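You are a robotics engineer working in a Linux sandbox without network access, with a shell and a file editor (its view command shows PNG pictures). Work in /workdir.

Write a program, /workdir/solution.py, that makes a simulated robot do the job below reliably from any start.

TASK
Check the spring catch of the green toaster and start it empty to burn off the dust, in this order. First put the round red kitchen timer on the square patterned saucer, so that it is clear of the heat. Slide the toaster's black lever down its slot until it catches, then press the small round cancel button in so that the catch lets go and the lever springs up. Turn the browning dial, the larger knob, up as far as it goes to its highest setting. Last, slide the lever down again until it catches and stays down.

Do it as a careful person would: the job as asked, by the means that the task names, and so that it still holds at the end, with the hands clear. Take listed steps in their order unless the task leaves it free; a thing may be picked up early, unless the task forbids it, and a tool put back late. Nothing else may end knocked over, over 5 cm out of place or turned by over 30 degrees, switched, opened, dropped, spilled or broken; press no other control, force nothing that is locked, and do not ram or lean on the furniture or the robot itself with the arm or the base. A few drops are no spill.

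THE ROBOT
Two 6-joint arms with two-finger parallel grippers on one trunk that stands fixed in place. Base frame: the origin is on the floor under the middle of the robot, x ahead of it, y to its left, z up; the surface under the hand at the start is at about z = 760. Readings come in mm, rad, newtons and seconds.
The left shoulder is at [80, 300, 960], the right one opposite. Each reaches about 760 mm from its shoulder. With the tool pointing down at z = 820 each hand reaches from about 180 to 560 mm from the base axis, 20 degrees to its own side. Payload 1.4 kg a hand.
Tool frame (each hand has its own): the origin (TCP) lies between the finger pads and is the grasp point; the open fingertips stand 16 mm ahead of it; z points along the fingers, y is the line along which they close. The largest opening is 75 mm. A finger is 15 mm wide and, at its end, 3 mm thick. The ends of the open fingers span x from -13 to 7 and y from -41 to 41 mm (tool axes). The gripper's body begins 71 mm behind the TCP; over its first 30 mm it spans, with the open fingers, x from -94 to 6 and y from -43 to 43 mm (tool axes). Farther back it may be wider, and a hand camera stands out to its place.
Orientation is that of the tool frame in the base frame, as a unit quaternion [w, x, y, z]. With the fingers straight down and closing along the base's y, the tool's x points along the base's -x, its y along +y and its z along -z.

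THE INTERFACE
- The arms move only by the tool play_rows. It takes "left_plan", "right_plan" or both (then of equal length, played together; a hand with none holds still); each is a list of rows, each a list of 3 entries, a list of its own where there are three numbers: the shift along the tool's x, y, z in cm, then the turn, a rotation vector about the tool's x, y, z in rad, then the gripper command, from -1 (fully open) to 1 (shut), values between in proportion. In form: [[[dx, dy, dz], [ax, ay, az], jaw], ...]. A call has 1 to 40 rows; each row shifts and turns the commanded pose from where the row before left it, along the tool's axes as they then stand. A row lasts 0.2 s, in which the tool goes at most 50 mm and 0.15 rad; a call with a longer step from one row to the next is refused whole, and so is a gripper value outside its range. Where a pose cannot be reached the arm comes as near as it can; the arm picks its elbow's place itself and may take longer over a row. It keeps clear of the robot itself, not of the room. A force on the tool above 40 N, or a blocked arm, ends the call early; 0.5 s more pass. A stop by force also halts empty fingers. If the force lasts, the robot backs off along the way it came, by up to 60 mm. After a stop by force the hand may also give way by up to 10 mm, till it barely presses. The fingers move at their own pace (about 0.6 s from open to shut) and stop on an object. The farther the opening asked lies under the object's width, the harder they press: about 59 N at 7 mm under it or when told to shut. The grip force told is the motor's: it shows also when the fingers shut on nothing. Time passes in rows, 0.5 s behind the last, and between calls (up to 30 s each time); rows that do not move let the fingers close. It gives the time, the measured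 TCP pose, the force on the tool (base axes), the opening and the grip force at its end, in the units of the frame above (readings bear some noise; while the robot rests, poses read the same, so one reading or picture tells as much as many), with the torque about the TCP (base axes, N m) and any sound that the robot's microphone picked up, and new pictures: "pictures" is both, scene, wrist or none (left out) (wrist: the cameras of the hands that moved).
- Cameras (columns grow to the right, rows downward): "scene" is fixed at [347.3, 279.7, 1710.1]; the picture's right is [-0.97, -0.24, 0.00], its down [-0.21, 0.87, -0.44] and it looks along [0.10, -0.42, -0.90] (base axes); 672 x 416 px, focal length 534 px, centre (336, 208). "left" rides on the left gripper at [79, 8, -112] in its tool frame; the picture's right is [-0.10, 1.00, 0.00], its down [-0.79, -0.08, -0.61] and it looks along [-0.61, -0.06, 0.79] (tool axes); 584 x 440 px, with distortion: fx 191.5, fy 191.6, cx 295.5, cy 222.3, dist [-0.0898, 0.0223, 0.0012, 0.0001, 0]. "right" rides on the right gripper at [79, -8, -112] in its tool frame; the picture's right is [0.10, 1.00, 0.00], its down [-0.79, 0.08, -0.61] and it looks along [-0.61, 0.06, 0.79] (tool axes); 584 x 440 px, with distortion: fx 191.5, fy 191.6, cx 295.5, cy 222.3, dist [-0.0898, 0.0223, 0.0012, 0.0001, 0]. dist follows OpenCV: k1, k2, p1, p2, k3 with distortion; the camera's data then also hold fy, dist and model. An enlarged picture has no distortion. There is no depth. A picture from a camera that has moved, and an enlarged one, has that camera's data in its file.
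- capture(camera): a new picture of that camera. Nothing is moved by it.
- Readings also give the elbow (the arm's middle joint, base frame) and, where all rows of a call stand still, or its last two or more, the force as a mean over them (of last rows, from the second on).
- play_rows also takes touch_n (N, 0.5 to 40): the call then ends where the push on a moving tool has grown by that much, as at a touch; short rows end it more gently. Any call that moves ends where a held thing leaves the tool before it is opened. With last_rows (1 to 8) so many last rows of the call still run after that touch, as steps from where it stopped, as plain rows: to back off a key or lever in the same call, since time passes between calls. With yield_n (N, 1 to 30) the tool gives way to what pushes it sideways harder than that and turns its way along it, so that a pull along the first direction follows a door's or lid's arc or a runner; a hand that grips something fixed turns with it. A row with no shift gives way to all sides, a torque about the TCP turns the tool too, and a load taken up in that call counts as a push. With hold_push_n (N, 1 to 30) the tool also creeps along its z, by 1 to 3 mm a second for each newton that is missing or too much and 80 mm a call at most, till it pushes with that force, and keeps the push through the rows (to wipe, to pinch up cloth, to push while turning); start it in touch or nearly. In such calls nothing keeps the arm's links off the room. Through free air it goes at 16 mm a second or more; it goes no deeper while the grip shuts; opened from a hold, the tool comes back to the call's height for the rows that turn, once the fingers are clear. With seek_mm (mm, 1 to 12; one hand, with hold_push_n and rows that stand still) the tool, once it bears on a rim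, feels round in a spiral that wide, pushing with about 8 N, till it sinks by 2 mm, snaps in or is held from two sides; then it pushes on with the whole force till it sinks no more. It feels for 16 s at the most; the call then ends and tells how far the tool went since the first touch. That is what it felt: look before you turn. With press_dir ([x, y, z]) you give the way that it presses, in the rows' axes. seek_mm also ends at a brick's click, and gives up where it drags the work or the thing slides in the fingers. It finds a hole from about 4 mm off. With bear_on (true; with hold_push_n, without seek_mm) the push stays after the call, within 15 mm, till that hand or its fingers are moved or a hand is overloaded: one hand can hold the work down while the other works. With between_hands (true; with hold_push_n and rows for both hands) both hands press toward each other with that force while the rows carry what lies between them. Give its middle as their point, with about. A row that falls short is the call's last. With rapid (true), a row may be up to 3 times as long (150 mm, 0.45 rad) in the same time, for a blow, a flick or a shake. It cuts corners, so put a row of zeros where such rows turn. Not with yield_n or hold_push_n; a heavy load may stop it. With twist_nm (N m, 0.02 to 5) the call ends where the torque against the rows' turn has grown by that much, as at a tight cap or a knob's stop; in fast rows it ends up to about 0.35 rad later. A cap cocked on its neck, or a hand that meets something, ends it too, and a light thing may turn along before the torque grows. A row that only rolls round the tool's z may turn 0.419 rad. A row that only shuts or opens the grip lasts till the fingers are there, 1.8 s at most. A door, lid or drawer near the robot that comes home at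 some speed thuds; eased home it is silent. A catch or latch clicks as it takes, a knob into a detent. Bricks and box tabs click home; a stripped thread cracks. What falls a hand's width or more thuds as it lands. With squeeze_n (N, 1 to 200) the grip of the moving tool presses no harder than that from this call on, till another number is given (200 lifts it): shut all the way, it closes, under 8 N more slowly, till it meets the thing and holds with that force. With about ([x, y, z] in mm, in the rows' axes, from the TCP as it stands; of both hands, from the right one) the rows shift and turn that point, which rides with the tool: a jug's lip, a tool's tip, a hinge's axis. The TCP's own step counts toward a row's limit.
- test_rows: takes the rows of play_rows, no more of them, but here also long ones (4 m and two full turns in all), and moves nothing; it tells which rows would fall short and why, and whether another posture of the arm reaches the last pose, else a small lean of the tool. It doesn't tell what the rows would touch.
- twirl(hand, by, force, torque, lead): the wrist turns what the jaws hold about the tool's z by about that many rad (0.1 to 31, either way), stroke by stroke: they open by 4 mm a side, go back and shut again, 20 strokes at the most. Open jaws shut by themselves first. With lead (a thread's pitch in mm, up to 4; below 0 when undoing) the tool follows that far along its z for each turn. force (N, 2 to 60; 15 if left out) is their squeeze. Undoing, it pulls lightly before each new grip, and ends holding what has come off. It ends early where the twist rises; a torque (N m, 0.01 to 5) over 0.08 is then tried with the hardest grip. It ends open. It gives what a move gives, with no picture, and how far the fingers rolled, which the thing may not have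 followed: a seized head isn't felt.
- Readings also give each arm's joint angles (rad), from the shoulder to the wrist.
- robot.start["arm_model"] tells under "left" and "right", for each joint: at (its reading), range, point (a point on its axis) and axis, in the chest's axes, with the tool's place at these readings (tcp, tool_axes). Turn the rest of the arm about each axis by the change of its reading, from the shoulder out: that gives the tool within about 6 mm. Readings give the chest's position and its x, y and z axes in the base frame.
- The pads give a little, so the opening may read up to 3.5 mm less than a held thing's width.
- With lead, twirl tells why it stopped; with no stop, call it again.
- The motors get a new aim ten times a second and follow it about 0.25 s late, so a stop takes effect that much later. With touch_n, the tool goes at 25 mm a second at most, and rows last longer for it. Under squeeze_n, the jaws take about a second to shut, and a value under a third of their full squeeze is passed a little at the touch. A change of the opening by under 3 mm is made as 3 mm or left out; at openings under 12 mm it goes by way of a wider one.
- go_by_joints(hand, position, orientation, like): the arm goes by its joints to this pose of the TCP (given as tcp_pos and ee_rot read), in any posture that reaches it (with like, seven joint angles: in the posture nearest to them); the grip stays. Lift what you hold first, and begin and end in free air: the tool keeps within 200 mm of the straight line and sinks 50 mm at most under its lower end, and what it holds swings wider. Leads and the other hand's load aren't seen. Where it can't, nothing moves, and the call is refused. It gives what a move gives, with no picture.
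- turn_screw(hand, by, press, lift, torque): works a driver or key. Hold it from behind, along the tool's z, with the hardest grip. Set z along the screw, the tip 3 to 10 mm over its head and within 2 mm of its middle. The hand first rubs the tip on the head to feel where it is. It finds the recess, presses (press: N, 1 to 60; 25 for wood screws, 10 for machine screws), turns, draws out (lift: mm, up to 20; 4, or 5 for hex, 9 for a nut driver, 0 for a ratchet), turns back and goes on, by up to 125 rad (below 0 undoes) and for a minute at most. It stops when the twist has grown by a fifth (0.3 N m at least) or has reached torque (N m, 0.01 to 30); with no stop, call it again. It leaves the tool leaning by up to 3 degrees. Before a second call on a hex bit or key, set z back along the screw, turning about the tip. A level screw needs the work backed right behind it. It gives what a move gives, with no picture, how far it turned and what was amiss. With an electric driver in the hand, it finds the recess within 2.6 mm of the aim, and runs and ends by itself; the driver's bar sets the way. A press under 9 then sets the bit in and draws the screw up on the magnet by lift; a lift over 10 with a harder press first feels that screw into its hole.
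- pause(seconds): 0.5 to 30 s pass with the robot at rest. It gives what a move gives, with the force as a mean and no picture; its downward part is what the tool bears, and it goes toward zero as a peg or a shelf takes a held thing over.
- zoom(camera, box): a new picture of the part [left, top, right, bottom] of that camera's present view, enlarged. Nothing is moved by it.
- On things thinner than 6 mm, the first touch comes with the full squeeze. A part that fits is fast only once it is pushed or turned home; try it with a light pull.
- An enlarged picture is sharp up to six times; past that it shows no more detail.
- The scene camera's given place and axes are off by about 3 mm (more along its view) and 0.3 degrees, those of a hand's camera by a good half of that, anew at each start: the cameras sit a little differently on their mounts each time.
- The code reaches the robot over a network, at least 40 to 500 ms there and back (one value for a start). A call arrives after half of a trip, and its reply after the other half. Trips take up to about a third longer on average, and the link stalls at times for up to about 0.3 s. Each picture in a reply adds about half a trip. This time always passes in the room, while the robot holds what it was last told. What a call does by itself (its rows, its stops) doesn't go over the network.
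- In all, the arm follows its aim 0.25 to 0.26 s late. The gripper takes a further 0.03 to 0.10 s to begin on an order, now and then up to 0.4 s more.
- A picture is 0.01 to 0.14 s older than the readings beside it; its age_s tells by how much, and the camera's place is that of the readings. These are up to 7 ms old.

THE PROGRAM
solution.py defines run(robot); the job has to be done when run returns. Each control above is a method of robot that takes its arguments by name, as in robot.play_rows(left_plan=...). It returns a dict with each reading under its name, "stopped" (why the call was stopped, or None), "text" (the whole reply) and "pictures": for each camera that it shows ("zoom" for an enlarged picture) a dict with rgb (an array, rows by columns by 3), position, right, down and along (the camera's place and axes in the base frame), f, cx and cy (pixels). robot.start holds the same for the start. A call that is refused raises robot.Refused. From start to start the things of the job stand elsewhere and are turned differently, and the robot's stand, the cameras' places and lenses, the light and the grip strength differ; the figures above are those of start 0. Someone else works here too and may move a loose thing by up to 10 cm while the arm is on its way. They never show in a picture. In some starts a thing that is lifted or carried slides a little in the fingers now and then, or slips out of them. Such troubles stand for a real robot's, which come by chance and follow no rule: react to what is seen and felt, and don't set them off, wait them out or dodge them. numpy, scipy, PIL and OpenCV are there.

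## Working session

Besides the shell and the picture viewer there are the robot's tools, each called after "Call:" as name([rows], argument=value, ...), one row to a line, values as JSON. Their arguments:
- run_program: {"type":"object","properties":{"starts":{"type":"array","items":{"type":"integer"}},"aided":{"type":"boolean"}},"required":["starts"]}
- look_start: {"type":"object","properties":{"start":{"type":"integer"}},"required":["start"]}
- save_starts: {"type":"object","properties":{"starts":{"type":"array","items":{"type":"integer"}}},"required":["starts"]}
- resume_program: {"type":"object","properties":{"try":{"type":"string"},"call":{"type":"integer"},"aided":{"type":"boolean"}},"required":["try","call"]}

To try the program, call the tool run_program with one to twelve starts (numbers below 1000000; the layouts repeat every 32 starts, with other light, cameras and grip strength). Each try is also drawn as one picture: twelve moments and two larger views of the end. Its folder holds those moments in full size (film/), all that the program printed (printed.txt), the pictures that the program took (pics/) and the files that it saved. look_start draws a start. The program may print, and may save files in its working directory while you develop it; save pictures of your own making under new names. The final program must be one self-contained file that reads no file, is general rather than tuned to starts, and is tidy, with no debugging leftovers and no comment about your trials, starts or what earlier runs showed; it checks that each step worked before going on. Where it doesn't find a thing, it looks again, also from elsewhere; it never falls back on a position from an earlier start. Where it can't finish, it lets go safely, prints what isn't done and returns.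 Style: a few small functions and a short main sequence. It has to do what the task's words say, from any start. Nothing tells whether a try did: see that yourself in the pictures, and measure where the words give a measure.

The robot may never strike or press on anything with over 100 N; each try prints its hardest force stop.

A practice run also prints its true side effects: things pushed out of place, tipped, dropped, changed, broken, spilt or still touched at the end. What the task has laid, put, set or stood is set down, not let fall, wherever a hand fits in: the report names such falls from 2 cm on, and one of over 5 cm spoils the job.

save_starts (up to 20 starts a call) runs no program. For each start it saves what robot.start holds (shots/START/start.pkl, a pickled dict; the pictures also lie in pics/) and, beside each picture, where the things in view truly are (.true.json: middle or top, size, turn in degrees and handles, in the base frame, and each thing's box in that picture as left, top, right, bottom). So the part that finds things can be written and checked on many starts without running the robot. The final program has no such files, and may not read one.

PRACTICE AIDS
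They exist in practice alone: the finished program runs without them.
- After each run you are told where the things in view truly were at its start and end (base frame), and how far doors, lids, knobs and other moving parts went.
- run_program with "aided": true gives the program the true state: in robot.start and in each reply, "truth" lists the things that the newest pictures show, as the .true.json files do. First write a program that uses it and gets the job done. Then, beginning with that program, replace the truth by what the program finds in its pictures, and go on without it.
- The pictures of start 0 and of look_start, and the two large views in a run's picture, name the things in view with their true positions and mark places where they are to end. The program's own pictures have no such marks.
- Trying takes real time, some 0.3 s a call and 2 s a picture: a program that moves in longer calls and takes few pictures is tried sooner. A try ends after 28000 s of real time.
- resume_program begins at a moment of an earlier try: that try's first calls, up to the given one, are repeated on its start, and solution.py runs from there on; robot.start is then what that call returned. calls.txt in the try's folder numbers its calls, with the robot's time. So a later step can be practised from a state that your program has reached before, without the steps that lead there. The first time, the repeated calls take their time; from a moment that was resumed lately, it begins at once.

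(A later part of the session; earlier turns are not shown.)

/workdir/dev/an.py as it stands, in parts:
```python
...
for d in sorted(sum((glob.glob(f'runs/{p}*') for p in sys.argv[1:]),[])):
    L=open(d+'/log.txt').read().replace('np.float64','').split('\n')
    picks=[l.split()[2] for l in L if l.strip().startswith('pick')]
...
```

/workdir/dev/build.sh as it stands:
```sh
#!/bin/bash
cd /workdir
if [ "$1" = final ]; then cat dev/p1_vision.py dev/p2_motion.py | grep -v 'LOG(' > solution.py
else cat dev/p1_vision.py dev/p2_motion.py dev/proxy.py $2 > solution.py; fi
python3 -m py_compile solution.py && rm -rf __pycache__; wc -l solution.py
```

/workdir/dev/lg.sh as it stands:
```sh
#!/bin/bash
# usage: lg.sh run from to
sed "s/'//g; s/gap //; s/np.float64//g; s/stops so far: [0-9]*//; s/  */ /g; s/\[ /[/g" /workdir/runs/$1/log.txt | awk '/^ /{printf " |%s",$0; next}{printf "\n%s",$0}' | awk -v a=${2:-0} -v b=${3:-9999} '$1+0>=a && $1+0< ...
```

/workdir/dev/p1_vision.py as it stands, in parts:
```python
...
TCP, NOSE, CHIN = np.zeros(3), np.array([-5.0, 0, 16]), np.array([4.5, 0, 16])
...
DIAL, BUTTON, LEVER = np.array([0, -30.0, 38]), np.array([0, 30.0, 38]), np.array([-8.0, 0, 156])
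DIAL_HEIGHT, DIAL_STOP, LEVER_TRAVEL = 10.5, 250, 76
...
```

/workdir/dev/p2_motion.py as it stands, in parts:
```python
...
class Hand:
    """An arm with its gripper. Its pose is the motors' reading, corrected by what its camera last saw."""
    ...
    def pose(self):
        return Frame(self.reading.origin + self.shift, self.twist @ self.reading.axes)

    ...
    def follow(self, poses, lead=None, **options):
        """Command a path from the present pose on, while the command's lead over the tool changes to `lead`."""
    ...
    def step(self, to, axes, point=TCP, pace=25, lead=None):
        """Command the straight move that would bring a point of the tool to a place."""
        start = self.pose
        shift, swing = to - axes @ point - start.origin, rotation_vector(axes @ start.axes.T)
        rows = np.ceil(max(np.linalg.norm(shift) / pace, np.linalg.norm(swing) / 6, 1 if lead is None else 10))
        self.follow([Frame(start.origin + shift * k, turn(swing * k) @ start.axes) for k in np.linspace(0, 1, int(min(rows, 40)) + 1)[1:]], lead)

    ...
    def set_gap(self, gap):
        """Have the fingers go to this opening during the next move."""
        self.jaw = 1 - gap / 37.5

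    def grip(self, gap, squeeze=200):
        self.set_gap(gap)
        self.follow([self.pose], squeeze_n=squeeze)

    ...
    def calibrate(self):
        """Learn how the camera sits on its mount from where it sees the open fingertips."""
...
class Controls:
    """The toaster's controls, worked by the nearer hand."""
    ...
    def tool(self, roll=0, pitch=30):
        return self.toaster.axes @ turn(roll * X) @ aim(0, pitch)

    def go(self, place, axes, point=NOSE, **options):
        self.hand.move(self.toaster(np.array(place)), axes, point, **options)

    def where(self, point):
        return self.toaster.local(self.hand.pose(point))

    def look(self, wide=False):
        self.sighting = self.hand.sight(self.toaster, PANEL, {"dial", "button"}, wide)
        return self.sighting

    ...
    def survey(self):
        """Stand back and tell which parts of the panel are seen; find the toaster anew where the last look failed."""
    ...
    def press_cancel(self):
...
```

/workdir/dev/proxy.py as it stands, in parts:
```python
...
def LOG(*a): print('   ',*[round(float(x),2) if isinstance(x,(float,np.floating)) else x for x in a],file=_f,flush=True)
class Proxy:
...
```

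```bash
cd /workdir && dev/lg.sh 021_start59 3 62 260
```

```text
3 capture scene  | timer 0.91 [584. -134. 1002.] | FAKE find_timer [-23.8 47.3 0. ]
4 capture scene  | saucer 0.93 [656. 88. 776.] | FAKE find_saucer [80.8 28.4 0. ]
5 t5.0 l 16 [498.1 -37.1 1037.9] F [-4.7 4.6 -2.7] 75.0 e67  | lead [1.2 -4.8 -1.6 -0.3 -0.5 0.5]
6 zoom left  | sight [-26.7 34. 12. -0.7 1. -0.8] {scale bottom: 95, scale top: 100, left: 100, right: 100} total [-26.7 34. 12. ] [-0.7 1. -0.8]
7 t7.1 l 4 [557.6 -92.7 994.6] F [-0.4 1. 0.5] 75.0 e62  | lead [-1.5 -6.3 -3. -0.1 -0.1 0.6]
8 t8.0 l 1 [555.7 -95.6 995.1] F [-1.2 1.7 0.5] 75.0 e62  | lead [-2.5 -5.8 -4.3 -0.2 0.5 0.4]
9 t8.9 l 1 [554.5 -96.6 994.7] F [-0.7 2.1 1.1] 75.0 e62  | lead [-2.5 -3.9 -5.9 -0.2 1. 0.1]
10 t9.7 l 1 [552.6 -94.3 987.2] F [-5.7 5. -0.9] 75.0 e63  | lead [-3. -2.2 -3.4 -0.2 0.3 -0.1]
11 t10.6 l 1 [553.1 -94.4 988.2] F [8. -6.2 3.1] 75.0 e63  | lead [-3.8 -1.1 -1.3 -0.2 -0.2 -0.1]
12 zoom left  | sight [-12.1 5.1 -1.9 -0.6 -1.3 -0.3] {scale bottom: 100, scale top: 100, left: 56, right: 87} total [-38.8 39.1 10.1] [-1.3 -0.2 -1.1] | pick -38.61 31
13 t12.3 l 4 [583.7 -116.2 983.7] F [-5.6 4. -1. ] 75.0 e40  | lead [2. -1.7 -5.2 -0. 0.7 -0.4]
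14 t13.2 l 1 [588.9 -114.2 977.8] F [1.4 -1.8 0.8] 75.0 e37  | lead [-0.2 -4. -5.8 -0.1 0.7 -0.2]
15 t14.2 l 1 [587.3 -115.7 977.9] F [6.6 -4.8 3.1] 75.0 e37  | lead [-0.5 -4.5 -6.6 -0.1 0.7 -0.1]
16 t15.4 l 3 [596.7 -124. 953.9] F [2. -1.8 0.9] 75.0 e21  | lead [-2.4 -3.4 1.8 -0.2 -1.1 -0. ]
17 t16.5 l 2 [602.8 -128.3 993.9] F [-3.4 2.5 1.2] 75.0 e16  | lead [1.5 -7. -12.3 -0.1 2.5 0.1]
18 t18.0 l 4 [598.3 -125.1 945.9] F [2.5 -1.7 -0.7] 75.0 e15  | lead [-2.8 -4.3 3. -0.3 0.4 0. ]
19 t19.3 l 3 [599.9 -125.5 958.7] F [0.3 -0.7 -1.7] 75.0 e15  | lead [-4.9 -2.8 9.8 -0.1 -0.3 0.2]
20 t20.3 l 2 [595.3 -122.6 959.5] F [2.8 -3.1 -3.4] 75.0 e16  | lead [-4.9 -2. 12.2 0.1 -2.2 0.3]
21 t22.4 l 1 [593.8 -123. 964.5] F [-4.3 2.9 0.4] 61.3 e21 tim=[592.0, -129.0, 967.0]  | lead [-2.4 -2.1 8.4 0.1 -1.9 0.1] | held [17.6 0. 18.2] 61.3
22 t24.1 l 5 [600.6 -127.7 1002.9] F [0. -0.6 -2.3] 61.3 e42 tim=[590.0, -128.0, 969.0] tilt=7  | lead [-6.7 1.5 13.3 0. -3.3 0. ]
23 t26.8 l 10 [696.8 74.9 1009.4] F [-7.4 2.2 -3.6] 61.3 e49 tim=[697.0, 71.0, 1017.0] tilt=11  | lead [0.2 -2.5 5.8 -0.5 -3.5 -0.4]
24 t28.9 l 7 [709.5 97.9 865.3] F [-0.2 0.1 0.5] 61.3 e83 tim=[705.0, 96.0, 880.0] tilt=40 S=[666.0, 89.0, 768.0] , the hardest at 70 N stopped in row 7 (left hand): the force on the tool passed its limit at 70 N (the readings are from after the stop); the com
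25 zoom left  | sight [9.8 -7.2 -8.8 -0.4 6.7 -3.1] {rim: 63} total [-29.1 31.9 1.3] [-1.7 6.5 -4.1] | place 16.0 31.0
26 t31.6 l 5 [756.8 92.4 830.9] F [-16.6 4.9 7.2] 61.3 e55 tim=[754.0, 90.0, 843.0] tilt=24 S=[682.0, 83.0, 768.0] , the hardest at 70 N  | lead [-5.2 -4.8 -17. -0.3 -1. 0.1]
27 t32.5 l 1 [761.2 88.9 834.6] F [-6. 2. 8.] 61.3 e53 tim=[759.0, 89.0, 846.0] tilt=25 S=[687.0, 80.0, 768.0] , the hardest at 70 N  | lead [-11.1 -4. -32. 0.1 -0.5 -0.2]
28 t33.6 l 2 [763.2 89.3 838.7] F [-9.1 1.7 14.3] 61.3 e53 tim=[761.0, 88.0, 852.0] tilt=28 S=[692.0, 78.0, 768.0] , the hardest at 70 N  | lead [-15. -4.2 -42.3 0.6 2.3 -0.5]
29 t34.6 l 2 [762.4 87.3 838.5] F [-13.1 4.3 15.8] 61.3 e53 , the hardest at 70 N  | lead [-18.5 -3.2 -52.7 0.9 5. -0.9]
30 t35.7 l 2 [762.2 87.2 837.9] F [-12.8 4.4 18.4] 61.3 e54 tim=[761.0, 88.0, 853.0] , the hardest at 70 N  | lead [-21.7 -2. -62.5 1.3 7.7 -1.2]
31 t38.4 l 13 [775.2 84.3 847.6] F [6.2 -2.2 -1.6] 61.3 e47 tim=[772.0, 82.0, 860.0] tilt=31 S=[707.0, 69.0, 768.0] , the hardest at 70 N stopped in row 11 (left hand): the force on the tool passed its limit at 40 N (the readings are from after the stop); the 
32 t39.5 l 1 [775.3 84.2 847.9] F [4.8 -1.4 -0.5] 75.0 e47 tim=[704.0, 76.0, 781.0] tilt=0 tdial=0.2 S=[708.0, 70.0, 768.0] , the hardest at 70 N  | lead [-0. 0.4 -0.3 0.1 0. 0.1]
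33 t40.3 l 1 [775.3 84.2 847.9] F [4.2 -1.9 -1.5] 75.0 e47 , the hardest at 70 N  | lead [-0. 0.4 -0.3 0.1 0. 0.1]
34 t42.0 l 5 [706.3 101.4 845.6] F [9.2 -2.9 -3.4] 75.0 e83 , the hardest at 70 N  | lead [1.1 1.9 10.1 -0.2 -1. -0.1]
35 t42.9 l 1 [705.5 102.5 854.3] F [5. -0.8 -3.7] 75.0 e83 , the hardest at 70 N  | lead [3.7 2.3 13.8 -0.4 -1.5 -0.3]
36 t46.5 l 15 [383.6 275.1 865.6] F [-1.8 -1.3 0.6] 75.0 e99 , the hardest at 70 N  | lead [16.8 29.5 37. 0.4 -0.8 0.1]
37 t47.6 l 2 [386.1 298. 887.6] F [-0.6 0.4 -2.1] 75.0 e94 , the hardest at 70 N  | lead [21.2 32.2 40.3 0.6 -1.6 0.2]
38 capture scene  | timer 0.9 [696. 72. 812.]
39 capture scene  | saucer 0.93 [700. 68. 776.]
40 capture scene  | toaster 0.73 [684. -136. 950.] | FAKE find_toaster [-35. 42.7 0. ]
41 t51.6 r 10 [379. -78. 917.3] F [-0.9 -0.6 2. ] 75.0 e125 , the hardest at 70 N  | lead [0.4 3.2 -2.1 0.2 0. 0. ]
42 zoom right  | sight [-35.8 45.5 -16.4 -2.5 1.3 -4.5] {dial: 95, button: 100, slot: 100, plinth: 100, lever up: 92, lever down: 10} total [-35.8 45.5 -16.4] [-2.5 1.3 -4.5]
43 t54.2 r 5 [474.7 -120.8 913.9] F [-5.9 -2.3 1.9] 75.0 e121 , the hardest at 70 N  | lead [-1.3 -7.4 -0.7 -0.4 -0.4 -0.3]
44 t55.1 r 1 [478.8 -127. 914.1] F [1.8 2.1 0.5] 75.0 e122 , the hardest at 70 N  | lead [-5.7 -9.5 1.6 -0.4 -0.4 -0.2]
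45 zoom right  | sight [-5.5 -4.1 3. 1.3 1.1 -1.1] {dial: 94, button: 100, slot: 100, plinth: 100, lever up: 90, lever down: 0} total [-41.3 41.4 -13.4] [-1.3 2.5 -5.6]
46 t56.7 r 2 [500.1 -124.6 941.2] F [-6.4 -3.9 -0.3] 61.9 e111 , the hardest at 70 N  | lead [0.4 -10.7 -0.7 0.1 0.7 -0.5]
47 t57.5 r 1 [502.9 -128.5 935.6] F [-4.6 -3.4 -0.6] 61.9 e110 , the hardest at 70 N  | lead [-1. -10.2 -1.1 0.1 0.4 -0.2]
48 zoom right  | sight [2.8 -2.6 0.5 0.3 0.6 -0.3] {dial: 95, button: 100, slot: 100, plinth: 100, lever up: 100, lever down: 0} total [-38.5 38.8 -13. ] [-1. 3.1 -5.9]
49 t59.3 r 4 [529. -126.2 937.1] F [-7.8 -4. -0.2] 61.9 e104 , the hardest at 70 N  | lead [-1.8 -12.7 -3.7 0.1 0.1 -0.4]
50 t60.2 r 1 [530.1 -128.6 937.1] F [-1.1 0.2 3.4] 61.9 e104 , the hardest at 70 N  | lead [-3.2 -13.3 -5.8 0.1 -0.1 -0.6]
51 t61.3 r 1 [531.5 -126.2 938.4] F [1.3 1.7 2.5] 33.4 e104 , the hardest at 70 N  | lead [-2.8 -13.3 -5.9 0.7 0.4 -0.2] | nose [-6.2 3.3 159. ]
52 t62.3 r 2 [531.5 -125.9 937.2] F [-0.1 1.5 6.3] 33.4 e104 lev=0.6 , the hardest at 70 N  | lead [-1.3 -12.2 -13.3 0.8 0.5 -0.3] | nose [-6.2 3.7 157.9] lag [1. 0.7 -7.8]
53 t63.4 r 2 [531.4 -126. 935.3] F [-5.2 -1.3 7.3] 33.4 e105 lev=1.8 , the hardest at 70 N  | lead [1. -11. -19.5 1. 0.8 -0.4] | nose [-6.2 3.5 156. ] lag [2.2 1.6 -14.8]
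54 t64.5 r 2 [531.4 -126. 928.9] F [-5.4 -0.9 7.5] 33.4 e106 lev=7.9 , the hardest at 70 N  | lead [1.3 -11.7 -21.1 1.1 1.1 -0.4] | nose [-6.2 3.5 149.6] lag [1.4 0.5 -17.3]
55 t65.5 r 2 [531.5 -125.9 923.2] F [-8.4 -2.5 10. ] 33.4 e106 lev=12.8 , the hardest at 70 N  | lead [0.9 -12.7 -23.9 1.1 1.3 -0.4] | nose [-6.2 3.6 143.9] lag [0.5 -0.4 -20.5]
56 t66.7 r 2 [531.4 -126.2 915.9] F [-6.5 -0.6 11.6] 33.4 e107 lev=20.4 , the hardest at 70 N  | lead [-0.2 -14.4 -25.2 1.1 1.4 -0.4] | nose [-6.2 3.3 136.6] lag [-1.1 -2.1 -22.2]
57 t67.8 r 2 [531.4 -125.8 909.6] F [-7.7 -0.4 12.6] 33.4 e108 lev=26.2 , the hardest at 70 N  | lead [0.3 -15.3 -27. 1.1 1.7 -0.6] | nose [-6.3 3.7 130.3] lag [-1.6 -3.3 -24.8]
58 t68.9 r 2 [531.2 -125.9 903.6] F [-11.8 -2.2 13.3] 33.4 e109 lev=31.8 , the hardest at 70 N  | lead [0.7 -15.7 -29.1 1.2 2. -0.7] | nose [-6.5 3.6 124.3] lag [-2.3 -3.9 -27.7]
59 t69.9 r 2 [531.4 -126. 894.8] F [-10.6 -1.6 14.8] 33.4 e110 lev=40.7 , the hardest at 70 N  | lead [-0.5 -17.2 -28. 1.3 2.5 -0.8] | nose [-6.2 3.5 115.6] lag [-4.9 -5.7 -27.7]
60 t71.0 r 2 [531.5 -126. 890.7] F [-11.8 -0.7 15.4] 33.4 e110 lev=44.2 , the hardest at 70 N  | lead [-0.9 -18.6 -31.7 1.3 2.9 -0.9] | nose [-6.1 3.5 111.5] lag [-6.7 -7.3 -32.5]
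61 t72.1 r 2 [531.1 -126.2 885.5] F [-14.4 -2.4 16.1] 33.4 e111 lev=49.3 , the hardest at 70 N  | lead [-0.7 -18.9 -34. 1.5 3.4 -1.1] | nose [-6.5 3.3 106.3] lag [-8.3 -8.2 -36.1]
62 t73.2 r 2 [531.1 -126.2 879.5] F [-14.6 -0.1 18.2] 33.4 e111 lev=55.1 , the hardest at 70 N  | lead [-1.4 -20.4 -35. 1.7 4. -1.4] | nose [-6.5 3.3 100.3] lag [-11.4 -10.4 -38.8]
```

```bash
cd /workdir && grep -n -i "stop" runs/021_start61/log.txt | cut -c1-250 | head; for s in 56 58 60 61 63; do echo; echo == $s; grep -E "FAKE|sight|pick|place" runs/021_start$s/log.txt | sed "s/'//g; s/np.float64//g; s/  */ /g" | awk '/FAKE find_toaster/{n=4} {if(n>0){n--; if(n==0) exit} print}' | cut -c1-190; done
```

```text
49:23 t30.6 l 5 [ 604.9 -123.7 1025.4] F [-8.3  5.5 -2.7] gap 38.2 e45 tim=[593.0, -128.0, 967.0] tilt=2 stopped in row 5 (left hand): the held thing left the tool; the commanded pose is now the measured one stopped in row 5 (left hand): the held thi
399:174 t227.8 r 2 [ 531.3 -125.2  856.7] F [-1.   0.   1.8] gap 33.5 e110 lev=74.3 stops so far: 1, the hardest at 63 N stopped in row 2 (right hand): the force on the tool passed its limit at 63 N (the readings are from after the stop); the command
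402:175 t229.7 r 6 [ 531.3 -125.1  856.7] F [-0.7 -0.3  1.7] gap 33.5 e110  stops so far: 1, the hardest at 63 N 
404:176 t230.8 r 1 [ 531.5 -124.7  856.8] F [0.9 1.  1.1] gap 62.6 e110 lev=75.4 stops so far: 1, the hardest at 63 N 
406:177 t231.9 r 2 [ 490.3 -126.4  846.1] F [ 4.8  0.9 -0.6] gap 62.6 e120  stops so far: 1, the hardest at 63 N 
408:178 t233.3 r 3 [ 482.  -126.9  914. ] F [ 7.2  2.7 -0.2] gap 74.9 e123  stops so far: 1, the hardest at 63 N 
412:180 t234.6 r 1 [ 481.5 -127.1  913.3] F [ 3.5  0.3 -1.2] gap 74.9 e123  stops so far: 1, the hardest at 63 N 
414:181 t236.3 r 5 [ 423.  -125.9  954.7] F [ 4.   1.7 -0.6] gap 74.9 e129  stops so far: 1, the hardest at 63 N 
416:182 t239.0 r 10 [ 389.2 -297.5  879.5] F [-3.1  0.9  0.1] gap 74.9 e96  stops so far: 1, the hardest at 63 N 

== 56
 FAKE find_timer [ 1.7 -47.1 0. ]
 FAKE find_saucer [ 0.7 39.1 0. ]
 sight [ 8. -39.3 -4.5 0.8 2.1 -1.1] {scale bottom: 100, scale top: 100, left: 87, right: 100} total [ 8. -39.3 -4.5] [ 0.8 2.1 -1.1]
 sight [-1.7 -4.8 0.4 0.1 0.1 -0.2] {scale bottom: 100, scale top: 100, left: 71, right: 85} total [ 6.3 -44.1 -4.2] [ 0.9 2.2 -1.3]
 pick -39.44 28
 sight [-0.1 62.7 11.1 5.1 0.2 5.5] {rim: 48} total [ 6.1 18.6 6.9] [5.8 2.6 4.3]
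 sight [ 2.4 4.7 -2.7 1.5 1.3 2.1] {rim: 98} total [ 2.4 4.7 -2.7] [1.5 1.3 2.1]
 place 31.0 28.0
 FAKE find_toaster [ 4. 78.3 0. ]
 sight [ 28.8 91.2 -4.6 -1. 0.4 -10.6] {dial: 96, button: 100, slot: 100, plinth: 100, lever up: 40, lever down: 0} total [28.8 91.2 -4.6] [ -1. 0.4 -10.6]
 sight [ 0.9 -3.1 -11.8 -0.5 -0.4 -0.9] {dial: 96, button: 100, slot: 100, plinth: 100, lever up: 90, lever down: 8} total [ 0.9 -3.1 -11.8] [-0.5 -0.4 -0.9]

== 58
 FAKE find_timer [-47.1 77.6 0. ]
 FAKE find_saucer [41.3 87.9 0. ]
 sight [-32. 74.6 -7.2 3.7 7.3 -0. ] {scale bottom: 100, scale top: 100, left: 92, right: 30} total [-32. 74.6 -7.2] [ 3.7 7.3 -0. ]
 sight [ 7.5 4.2 -15.9 1.7 4.4 0.3] {scale bottom: 100, scale top: 100, left: 95, right: 85} total [ 7.5 4.2 -15.9] [1.7 4.4 0.3]
 sight [-0.4 0.8 -0.7 0.1 -0. 0. ] {scale bottom: 97, scale top: 97, left: 92, right: 81} total [ 7.1 5. -16.6] [1.8 4.3 0.3]
 pick -39.64 30
 sight [-1.3 -5. 1. 0.4 -0.7 -1.1] {rim: 97} total [ 5.8 0. -15.6] [ 2.2 3.6 -0.8]
 place 31.0 30.0
 FAKE find_toaster [-37.1 16.5 0. ]
 sight [-49.4 24.3 6.5 0.6 -6. -0.9] {dial: 92, button: 100, slot: 100, plinth: 100, lever up: 92, lever down: 6} total [-49.4 24.3 6.5] [ 0.6 -6. -0.9]
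 sight [ 2.2 -2.9 5.9 -0.6 0.1 -0.2] {dial: 92, button: 100, slot: 100, plinth: 100, lever up: 93, lever down: 0} total [-47.1 21.4 12.4] [ 0. -5.8 -1.1]

== 60
 FAKE find_timer [22.8 50.4 0. ]
 FAKE find_saucer [-51.2 25.6 0. ]
 sight [25.1 46. 5.8 -1.5 2.1 0.2] {scale bottom: 100, scale top: 100, left: 90, right: 66} total [25.1 46. 5.8] [-1.5 2.1 0.2]
 sight [-3. 2. -2.4 0.1 -1.1 0.1] {scale bottom: 100, scale top: 100, left: 77, right: 92} total [22.1 48. 3.4] [-1.4 1. 0.2]
 pick -38.6 27
 sight [-13.4 -11.7 -6.8 -2.8 -0.7 -9.1] {rim: 75} total [ 8.6 36.3 -3.3] [-4.1 0.4 -8.9]
 sight [ 4.9 -8.8 4.1 -0.8 -1.3 1.8] {rim: 96} total [ 4.9 -8.8 4.1] [-0.8 -1.3 1.8]
 place 31.0 27.0
 FAKE find_toaster [-20.1 65.1 0. ]
 sight [-22.5 58.6 -16.1 -4.8 -4. 1.2] {dial: 93, button: 100, slot: 100, plinth: 100, lever up: 90, lever down: 12} total [-22.5 58.6 -16.1] [-4.8 -4. 1.2]
 sight [-0.1 1.1 9.1 1.2 2.1 0.9] {dial: 94, button: 100, slot: 100, plinth: 100, lever up: 90, lever down: 0} total [-22.6 59.7 -7. ] [-3.5 -2. 2.1]

== 61
 FAKE find_timer [ 19.2 -70. 0. ]
 FAKE find_saucer [-95.4 14.5 0. ]
 sight [-20.4 -64.6 0.5 6.4 -1.2 -0.3] {scale bottom: 94, scale top: 36, left: 84, right: 72} total [-20.4 -64.6 0.5] [ 6.4 -1.2 -0.3]
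 sight [ -6.7 -13.2 8.3 4.3 -3. -0.4] {scale bottom: 100, scale top: 100, left: 86, right: 86} total [ -6.7 -13.2 8.3] [ 4.3 -3. -0.4]
 sight [-6.6 0.2 -3.1 0.1 -0.6 -0.2] {scale bottom: 94, scale top: 100, left: 55, right: 92} total [-13.2 -13. 5.2] [ 4.4 -3.6 -0.5]
 pick -38.47 28
 sight [10.7 -2.5 1. -0.4 0.1 0.7] {scale bottom: 100, scale top: 100, left: 87, right: 75} total [ -2.5 -15.4 6.2] [ 4. -3.5 0.2]
 sight [-6.3 3.9 -0.6 -0.1 -0.2 -0.2] {scale bottom: 100, scale top: 100, left: 84, right: 88} total [ -8.8 -11.5 5.6] [ 3.9 -3.7 0. ]
 pick -38.24 30
 sight [ 9.1 0.9 -1.1 1.6 -0.9 -2. ] {rim: 96} total [ 0.3 -10.6 4.5] [ 5.4 -4.7 -2. ]
 place 31.0 30.0
 FAKE find_toaster [-7.3 37.6 0. ]
 sight [-15. 2.8 -8.5 -1.6 1.1 9.3] {dial: 89, button: 100, slot: 100, plinth: 100, lever up: 93, lever down: 0} total [-15. 2.8 -8.5] [-1.6 1.1 9.3]
 sight [-15.6 -11.6 -15.3 -1.5 -1.8 0.4] {dial: 88, button: 100, slot: 100, plinth: 100, lever up: 90, lever down: 9} total [-15.6 -11.6 -15.3] [-1.5 -1.8 0.4]

== 63
 FAKE find_timer [-39.8 36.8 0. ]
 FAKE find_saucer [-61.9 54.4 0. ]
 sight [-38.2 37.5 -1.9 0.4 6.3 -0.1] {scale bottom: 100, scale top: 100, left: 93, right: 100} total [-38.2 37.5 -1.9] [ 0.4 6.3 -0.1]
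 sight [-6.5 0.5 -7.9 -1. -0.8 -0.1] {scale bottom: 87, scale top: 100, left: 65, right: 80} total [-44.7 38. -9.8] [-0.6 5.5 -0.2]
 pick -39.55 32
 sight [-15.8 15.5 3.2 -1.6 -2.6 0.2] {rim: 98} total [-60.5 53.6 -6.6] [-2.3 2.9 -0.1]
 place 32.0 32.0
 FAKE find_toaster [-54.9 20.3 0. ]
 sight [-69.6 26.5 -9.3 1.1 -5. -3.3] {dial: 91, button: 100, slot: 100, plinth: 100, lever up: 91, lever down: 11} total [-69.6 26.5 -9.3] [ 1.1 -5. -3.3]
 sight [-16.2 -2.6 -1.2 1.6 -3.8 -0.7] {dial: 92, button: 100, slot: 100, plinth: 100, lever up: 93, lever down: 9} total [-16.2 -2.6 -1.2] [ 1.6 -3.8 -0.7]
```

```bash
cd /workdir && dev/lg.sh 021_start61 155 176 230; python3 dev/an.py 013 014 021 | cut -c1-260
```

```text
155 t207.0 r 4 [480.9 -126. 905.8] F [4.2 1.2 -1.7] 74.9 e123  | lead [-1.8 3.9 9.9 -0.1 -0.8 -0.3]
156 zoom right  | sight [-2.7 -1.3 -0.6 -0.4 0.3 2.1] {dial: 92, button: 100, slot: 100, plinth: 100, lever up: 92, lever down: 0} total [-9.7 -10.4 -10.1] [-1.2 0.4 -0.1]
157 t208.6 r 2 [506.8 -122.2 944.6] F [-5.2 -2.9 -0.3] 61.9 e107  | lead [3.6 1.8 2.1 -0.1 0.7 0.5]
158 t209.5 r 1 [507.5 -123.3 931.3] F [-3.4 -0.7 -0.2] 61.9 e107  | lead [1.8 1.6 2. -0. 0.2 0.7]
159 zoom right  | sight [4.7 2.4 0.5 -0.1 1.2 0.6] {dial: 93, button: 100, slot: 100, plinth: 100, lever up: 100, lever down: 0} total [-5. -8. -9.6] [-1.4 1.6 0.5]
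160 t211.4 r 4 [530.9 -126.2 932.5] F [-1.4 0.1 0.9] 61.9 e102  | lead [1.9 2.3 0.3 0. -0.2 0.2]
161 t213.0 r 1 [531.1 -125.4 931.4] F [-4.5 -2.2 0.1] 33.1 e102  | lead [0.8 2.1 0.7 0.2 -0.5 0.3] | nose [-9.6 0.6 155.2]
162 t214.2 r 2 [531.3 -126. 930.8] F [-0.1 1.6 5.2] 33.1 e102 lev=0.1  | lead [-0.3 1.4 -7. 0.2 -0.2 0.3] | nose [-9.3 0. 154.6] lag [-2. -0.7 -8.4]
163 t215.3 r 2 [531.1 -125.9 927.8] F [-2.7 0.6 7.7] 33.1 e103 lev=2.5  | lead [2.9 2.2 -11.3 0.2 0.4 0.3] | nose [-9.5 0.1 151.7] lag [-0.8 0.1 -14.4]
164 t216.4 r 2 [531.4 -126.2 925.8] F [-7.5 -1.5 8.3] 33.1 e104 lev=4.0  | lead [5.8 2.9 -15.8 0.2 1.3 0.3] | nose [-9.2 -0.2 149.8] lag [-0.8 0.8 -21.2]
165 t217.6 r 2 [531.3 -125.8 920.3] F [-8.9 -3. 9.5] 33.1 e104 lev=9.2  | lead [6.2 1.9 -17.7 0.3 1.8 0.5] | nose [-9.3 0.3 144.2] lag [-2.1 -0.5 -24.4]
166 t218.7 r 2 [531.3 -125.7 915.3] F [-8.9 -1.1 9.6] 33.1 e105 lev=13.9  | lead [5.6 0.2 -20.6 0.3 2.1 0.6] | nose [-9.3 0.4 139.2] lag [-4. -2.3 -28.2]
167 t219.8 r 2 [531.3 -125.6 908.5] F [-6.1 -0.6 11.3] 33.1 e105 lev=20.7  | lead [5. -0.4 -21.7 0.4 2.5 0.7] | nose [-9.3 0.5 132.4] lag [-5.8 -3. -30.2]
168 t220.9 r 2 [531.3 -125.7 902.5] F [-12.8 -3.2 11.5] 33.1 e106 lev=26.3  | lead [5.8 -0.5 -23.6 0.5 2.8 0.8] | nose [-9.3 0.4 126.4] lag [-6.2 -3.3 -33.1]
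169 t222.0 r 2 [531.2 -125.6 896.3] F [-8.3 1.5 13.5] 33.1 e107 lev=32.3  | lead [4.1 -2.4 -25.4 0.5 3.2 0.9] | nose [-9.4 0.5 120.2] lag [-9.2 -5.2 -35.7]
170 t223.1 r 2 [531. -125.3 891.2] F [-10.4 -3.3 14.3] 33.1 e108 lev=37.1  | lead [5.1 -2.1 -27.8 0.5 3.7 1.1] | nose [-9.6 0.7 115.1] lag [-9.9 -4.6 -39.5]
171 t224.2 r 2 [531.1 -125.4 885.2] F [-8.9 -1.2 15.7] 33.1 e108 lev=43.1  | lead [5.2 -4.3 -29.3 0.4 4.2 1.2] | nose [-9.5 0.6 109.1] lag [-11.6 -6.4 -42.2]
172 t225.3 r 2 [531.1 -125.2 877.9] F [-13.3 -1.8 17.5] 33.1 e109 lev=49.8  | lead [5.7 -5. -29.9 0.5 4.6 1.3] | nose [-9.5 0.9 101.8] lag [-12.4 -7.3 -43.7]
173 t226.4 r 2 [531.1 -125.3 872.3] F [-13.8 -2.7 18.1] 33.5 e109 lev=55.4  | lead [4.7 -5.9 -32.2 0.5 4.9 1.4] | nose [-9.5 0.8 96.2] lag [-14.6 -8.2 -46.9]
174 t227.8 r 2 [531.3 -125.2 856.7] F [-1. 0. 1.8] 33.5 e110 lev=74.3 , the hardest at 63 N stopped in row 2 (right hand): the force on the tool passed its limit at 63 N (the readings are from after the stop); the commanded pose i
175 t229.7 r 6 [531.3 -125.1 856.7] F [-0.7 -0.3 1.7] 33.5 e110 , the hardest at 63 N  | lead [0. -0.1 0. 0. 0. 0. ]
176 t230.8 r 1 [531.5 -124.7 856.8] F [0.9 1. 1.1] 62.6 e110 lev=75.4 , the hardest at 63 N  | lead [-0.2 -0.2 -0.1 0.1 0. -0.2]
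013_start33 pick 16 [(28, -2)] pl -19.5 tilt 15 e 45 | Fl 14 lag 59 btn [[-2.4, -0.8, -6.3]] mark [97, 138, 179, 222, 253] | min [100, 86, 98, 92, 100] 83 5 [0.9, 0.93, 0.75]   
013_start34 pick 28 [(30, 0)] pl -18.12 tilt 7 e 37 | Fl 18 lag 74 btn [[-4.8, -0.2, -5.4]] mark [97, 136, 176, 218, 253, 253] | min [90, 100, 98, 86, 100] 85 5 [0.86, 0.96, 0.78]   
013_start36 pick 31 [(29, -1)] pl -29.96 tilt 7 e 40 | Fl 13 lag 49 btn [[-1.7, -0.6, -4.9]] mark [96, 134, 174, 215, 255, 255] | min [100, 100, 97, 87, 100] 90 6 [0.85, 0.92, 0.89]   
013_start38 pick 16 [(28, 1)] pl -23.4 tilt 15 e 44 | Fl 16 lag 69 btn [[-4.8, -0.5, -5.2]] mark [97, 136, 178, 219, 254, 254] | min [97, 85, 97, 92, 100] 88 5 [0.84, 0.83, 0.85]   
013_start39 pick 17 17 [(29, 1), (28, 1)] pl -21.14 tilt 15 e 45 | Fl 13 lag 50 btn [[-1.9, 0.5, -5.1]] mark [97, 138, 180, 222, 251] | min [100, 85, 96, 86, 100] 81 0 [0.83, 0.68, 0.98] left  
013_start41 pick 38 [(31, -1)] pl tilt 90 e 41 | Fl 0 lag 0 btn [] mark [] | min [96, 100, None, None, None] 0 0 [0.38, 0.48, 9]   
013_start46 pick 27 [(27, -2)] pl -16.17 tilt 8 e 39 | Fl 10 lag 61 btn [[-5.2, -0.1, -4.3]] mark [98, 137, 177, 216, 251, 252] | min [100, 97, 98, 91, 100] 90 6 [0.86, 0.9, 0.92]   
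013_start48 pick 26 [(27, 0)] pl -11.94 tilt 7 e 40 | Fl 14 lag 77 btn [[-3.1, 0.2, -5.2]] mark [97, 135, 175, 215, 253, 253] | min [85, 100, 97, 86, 100] 85 6 [0.84, 0.89, 0.97]   
013_start49 pick 12 [(26, 1)] pl -17.43 tilt 18 e 46 | Fl 18 lag 75 btn [[-5.7, -1.1, -5.2]] mark [98, 138, 179, 219, 251, 251] | min [94, 77, 98, 86, 100] 85 2 [0.88, 0.75, 0.81]   
013_start55 pick 37 [(28, -1)] pl tilt 90 e 45 | Fl 0 lag 0 btn [] mark [] | min [100, 100, None, None, None] 0 0 [0.31, 0.49, 9]   
014_start35 pick 38 [(30, -3)] pl 38.0 tilt 6 e 41 | Fl 18 lag 60 btn [[-4.2, -0.8, -6.9]] mark [97, 136, 177, 216, 252, 252] | min [96, 100, 99, 86, 100] 82 9 [0.8, 0.89, 0.77]   
014_start37 pick 29 [(29, 0)] pl 31.0 tilt 7 e 41 | Fl 17 lag 54 btn [[-4.2, -0.7, -6.6]] mark [96, 137, 176, 219, 254, 254] | min [97, 100, 97, 92, 100] 83 5 [0.87, 0.9, 0.53]   
014_start40 pick 13 [(30, 0)] pl 31.0 tilt 17 e 45 | Fl 10 lag 41 btn [[-6.0, -0.8, -5.8]] mark [97, 137, 177, 217, 253, 254] | min [88, 72, 96, 90, 100] 85 2 [0.88, 0.91, 0.92]   
014_start41 pick 39 [(29, -2)] pl 39.0 tilt 7 e 41 | Fl 12 lag 48 btn [[-2.8, 0.4, -6.3]] mark [96, 135, 175, 217, 254, 254] | min [97, 100, 97, 84, 100] 83 2 [0.89, 0.89, 0.97]   
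014_start42 pick 35 [(27, 2)] pl 35.0 tilt 4 e 46 | Fl 12 lag 41 btn [[-3.6, -0.4, -6.5]] mark [95, 135, 177, 219, 255, 255] | min [97, 100, 97, 89, 100] 87 4 [0.88, 0.84, 0.77]   
014_start44 pick 39 [(26, -2)] pl 39.0 tilt 7 e 40 | Fl 16 lag 57 btn [[-5.3, 1.6, -2.3]] mark [97, 137, 178, 219, 252, 252] | min [100, 100, 99, 87, 100] 87 2 [0.83, 0.91, 0.92]   
014_start45 pick 26 [(27, 0)] pl 31.0 tilt 7 e 38 | Fl 16 lag 36 btn [[-2.9, -2.0, -5.1]] mark [98, 136, 177, 217, 252, 251] | min [100, 100, 98, 92, 100] 87 2 [0.88, 0.92, 0.92]   
014_start47 pick 30 [(29, -3)] pl 31.0 tilt 6 e 41 | Fl 13 lag 32 btn [[-4.0, -1.3, -5.7]] mark [97, 137, 180, 221, 253] | min [100, 100, 98, 92, 100] 85 5 [0.88, 0.91, 0.89]   
014_start50 pick 26 [(28, -1)] pl 31.0 tilt 6 e 40 | Fl 9 lag 31 btn [[-2.9, 0.2, -6.4]] mark [98, 137, 174, 212, 253, 253] | min [100, 96, 98, 84, 100] 82 8 [0.79, 0.92, 0.78]   
014_start51 pick 28 [(30, 0)] pl 31.0 tilt 7 e 39 | Fl 12 lag 28 btn [[-3.1, -1.1, -4.1]] mark [99, 138, 178, 217, 251, 251] | min [85, 100, 98, 92, 100] 85 9 [0.9, 0.92, 0.94]   
014_start52 pick 29 [(29, -1)] pl 31.0 tilt 7 e 40 | Fl 10 lag 28 btn [[-3.0, -1.5, -6.3]] mark [98, 137, 177, 217, 252, 252] | min [97, 100, 98, 89, 100] 87 0 [0.84, 0.91, 0.98]   
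014_start55 pick 38 [(25, 0)] pl 38.0 tilt 6 e 41 | Fl 11 lag 39 btn [[-1.9, -0.1, -5.9]] mark [98, 139, 180, 218, 252, 251] | min [100, 100, 97, 89, 100] 89 8 [0.78, 0.87, 0.98]   
021_start56 pick 28 [(29, 0)] pl 31.0 tilt 6 e 44 | Fl 15 lag 41 btn [[-2.4, -1.0, -4.9]] mark [98, 139, 179, 221, 252] | min [100, 100, 48, 94, 100] 40 8 [0.89, 0.92, 0.94]   
021_start58 pick 30 [(29, 0)] pl 31.0 tilt 7 e 41 | Fl 14 lag 43 btn [[-6.4, -0.1, -2.6]] mark [98, 135, 175, 214, 252, 252] | min [97, 97, 97, 89, 100] 86 6 [0.83, 0.91, 0.81]   
021_start59 pick 31 [(24, 7)] pl 16.0 tilt 40 e 15 | Fl 18 lag 46 btn [[-3.5, -0.6, -3.8]] mark [97, 136, 180, 222, 253] | min [95, 100, 63, 94, 100] 81 10 [0.9, 0.93, 0.73]   
021_start60 pick 27 [(24, 0)] pl 31.0 tilt 8 e 40 | Fl 10 lag 24 btn [[-4.3, -0.8, -2.5]] mark [97, 138, 179, 219, 252, 253] | min [100, 100, 75, 89, 100] 85 12 [0.86, 0.88, 0.88]   
021_start61 pick 28 30 [(27, 0), (27, 0)] pl 31.0 tilt 9 e 35 | Fl 18 lag 50 btn [[-5.8, -1.1, -4.1]] mark [98, 138, 178, 218, 252, 252] | min [94, 36, 96, 87, 100] 90 9 [0.87, 0.91, 0.93] left  
021_start63 pick 32 [(28, 0)] pl 32.0 tilt 10 e 30 | Fl 12 lag 45 btn [[-4.6, 0.7, -3.0]] mark [96, 136, 177, 218, 254, 253] | min [87, 100, 98, 89, 100] 88 11 [0.85, 0.99, 0.97]   
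```

```bash
cd /workdir && cat > dev/an2.py <<'E'
import re,sys,glob,numpy as np
def vec(s): return np.array([float(x) for x in re.findall(r'-?\d+\.?\d*',s)])
for d in sorted(sum((glob.glob(f'runs/{p}*') for p in sys.argv[1:]),[])):
    L=[l for l in open(d+'/log.txt').read().split('\n') if 'lev=' in l and ' F ' in l]
    v=[(float(re.search(r'lev=(-?[\d.]+)',l)[1]),vec(l.split('F ')[1])[:3],re.search(r'limit at (\d+)',l),'click' in l) for l in L]
    out=[]
    for i in range(2,len(v)):
        if v[i][0]>73 and v[i-1][0]<=73:
            out.append(' '.join('%.0f:%.0f'%(a[0],a[1][2])+('c' if a[3] else '') for a in v[i-3:i+1])+(' STOP'+v[i][2][1] if v[i][2] else ''))
    print(d[5:],' | '.join(out))
E
python3 dev/an2.py 011 013 014 021
```

```text
011_start0 35:11 42:12 50:14 75:10 | 34:11 42:13 50:14 75:8
011_start11 32:11 39:12 50:13 75:10 | 38:11 43:13 54:13 76:11
013_start33 41:10 47:11 54:14 75:2 STOP48 | 40:10 46:12 54:13 74:2 STOP40
013_start34 42:15 50:15 56:18 75:13 | 35:13 42:15 49:16 75:10
013_start36 31:10 42:9 48:12 75:8 | 32:10 42:11 49:13 76:12
013_start38 44:12 50:13 56:16 74:1 STOP40 | 39:14 49:13 59:14 74:1 STOP40
013_start39 33:11 42:10 50:13 75:10 | 36:11 43:13 53:13 75:2 STOP40
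013_start41 
013_start46 38:8 48:8 54:10 74:3 STOP40 | 43:9 53:8 63:6 75:1 STOP40
013_start48 39:10 47:12 52:14 76:20 | 34:11 43:12 50:13 74:2 STOP40
013_start49 39:14 46:16 54:18 76:15 | 37:13 42:14 50:18 76:12
013_start55 
014_start35 44:14 49:16 54:17 76:13 | 45:15 49:16 54:18 76:13
014_start37 42:16 46:15 52:17 76:8 | 45:14 48:16 53:17 75:11
014_start40 44:7 49:9 53:10 76:5 | 44:9 50:9 58:8 76:7
014_start41 45:11 50:12 58:12 76:10 | 45:12 51:12 64:8 76:11
014_start42 44:10 50:12 55:11 76:7 | 44:10 52:12 68:6 76:11
014_start44 44:14 52:14 58:16 76:11 | 46:14 52:14 63:11 76:14
014_start45 40:13 45:13 52:15 75:8 | 39:14 45:13 54:16 75:9
014_start47 44:11 51:12 57:13 76:8 | 44:11 51:11 59:11 76:10
014_start50 42:8 50:8 56:9 76:7 | 44:8 51:9 67:6 76:8
014_start51 42:11 50:12 60:10 74:2 STOP40 | 39:12 46:11 52:12 75:6
014_start52 37:8 45:9 51:10 76:6 | 39:8 46:10 53:10 75:4
014_start55 43:10 51:9 56:11 75:2 STOP40 | 42:10 49:9 56:11 76:7
021_start56 45:14 51:14 62:12 76:12 | 46:13 50:14 56:15 76:12
021_start58 43:12 50:12 54:14 76:9 | 40:12 45:12 54:14 76:10
021_start59 44:15 49:16 55:18 75:10 | 39:15 46:15 51:18 75:10
021_start60 41:8 49:9 56:10 76:5 | 42:7 51:10 64:7 76:8
021_start61 46:15 50:16 55:17 76:13 | 43:16 50:18 55:18 74:2 STOP63
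021_start63 45:12 50:12 57:12 76:9 | 40:11 46:12 52:12 75:6
```

```bash
cd /workdir && cat > dev/e6.py <<'E'


def run(robot):
    robot=Proxy(robot); hands=[Hand(robot,'right'),Hand(robot,'left')]
    for h in hands: h.calibrate()
    c=Controls(hands); c.survey(); hand=c.hand
    def pull(v):
        axes, slack = hand.pose.axes, hand.lead
        top=c.where(NOSE)[2]; bottom = top - LEVER_TRAVEL
        for _ in range(40):
            tip, (inward, sideways, down) = c.where(NOSE), hand.force @ c.toaster.axes * [-1, -1, 1]
            dz = 3.5 if v==1 and top-tip[2]>44 else 9
            hand.step(c.toaster(tip + [0.4 * (0.45 * down - inward), -0.6 * sideways, -dz]), axes, NOSE, pace=5)
            height = c.where(NOSE)[2]
            if hand.stopped or hand.force[2] > 32 or (height < bottom + 8): break
        print('RES',v,'travel %.1f'%(top-height),'before %.1f %.1f'%(top-tip[2],down),'after %.1f'%hand.force[2],'gap',hand.gap,(hand.stopped or '')[:70])
        hand.follow([hand.pose] * 6, slack)
    for k in range(18):
        v=k%3; axes=c.tool(pitch=40); LOG('=====',v)
        hand.set_gap(62); c.go(LEVER - 30 * X, axes, within=4); c.look()
        c.go(LEVER, axes, within=2.5, pace=8); hand.grip(0,20 if v==2 else 200); pull(v)
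        hand.grip(62); c.go(c.where(NOSE) - 40 * X, axes, within=15)
        c.press_cancel()
E
dev/build.sh dev dev/e6.py
```

```text
635 solution.py
```

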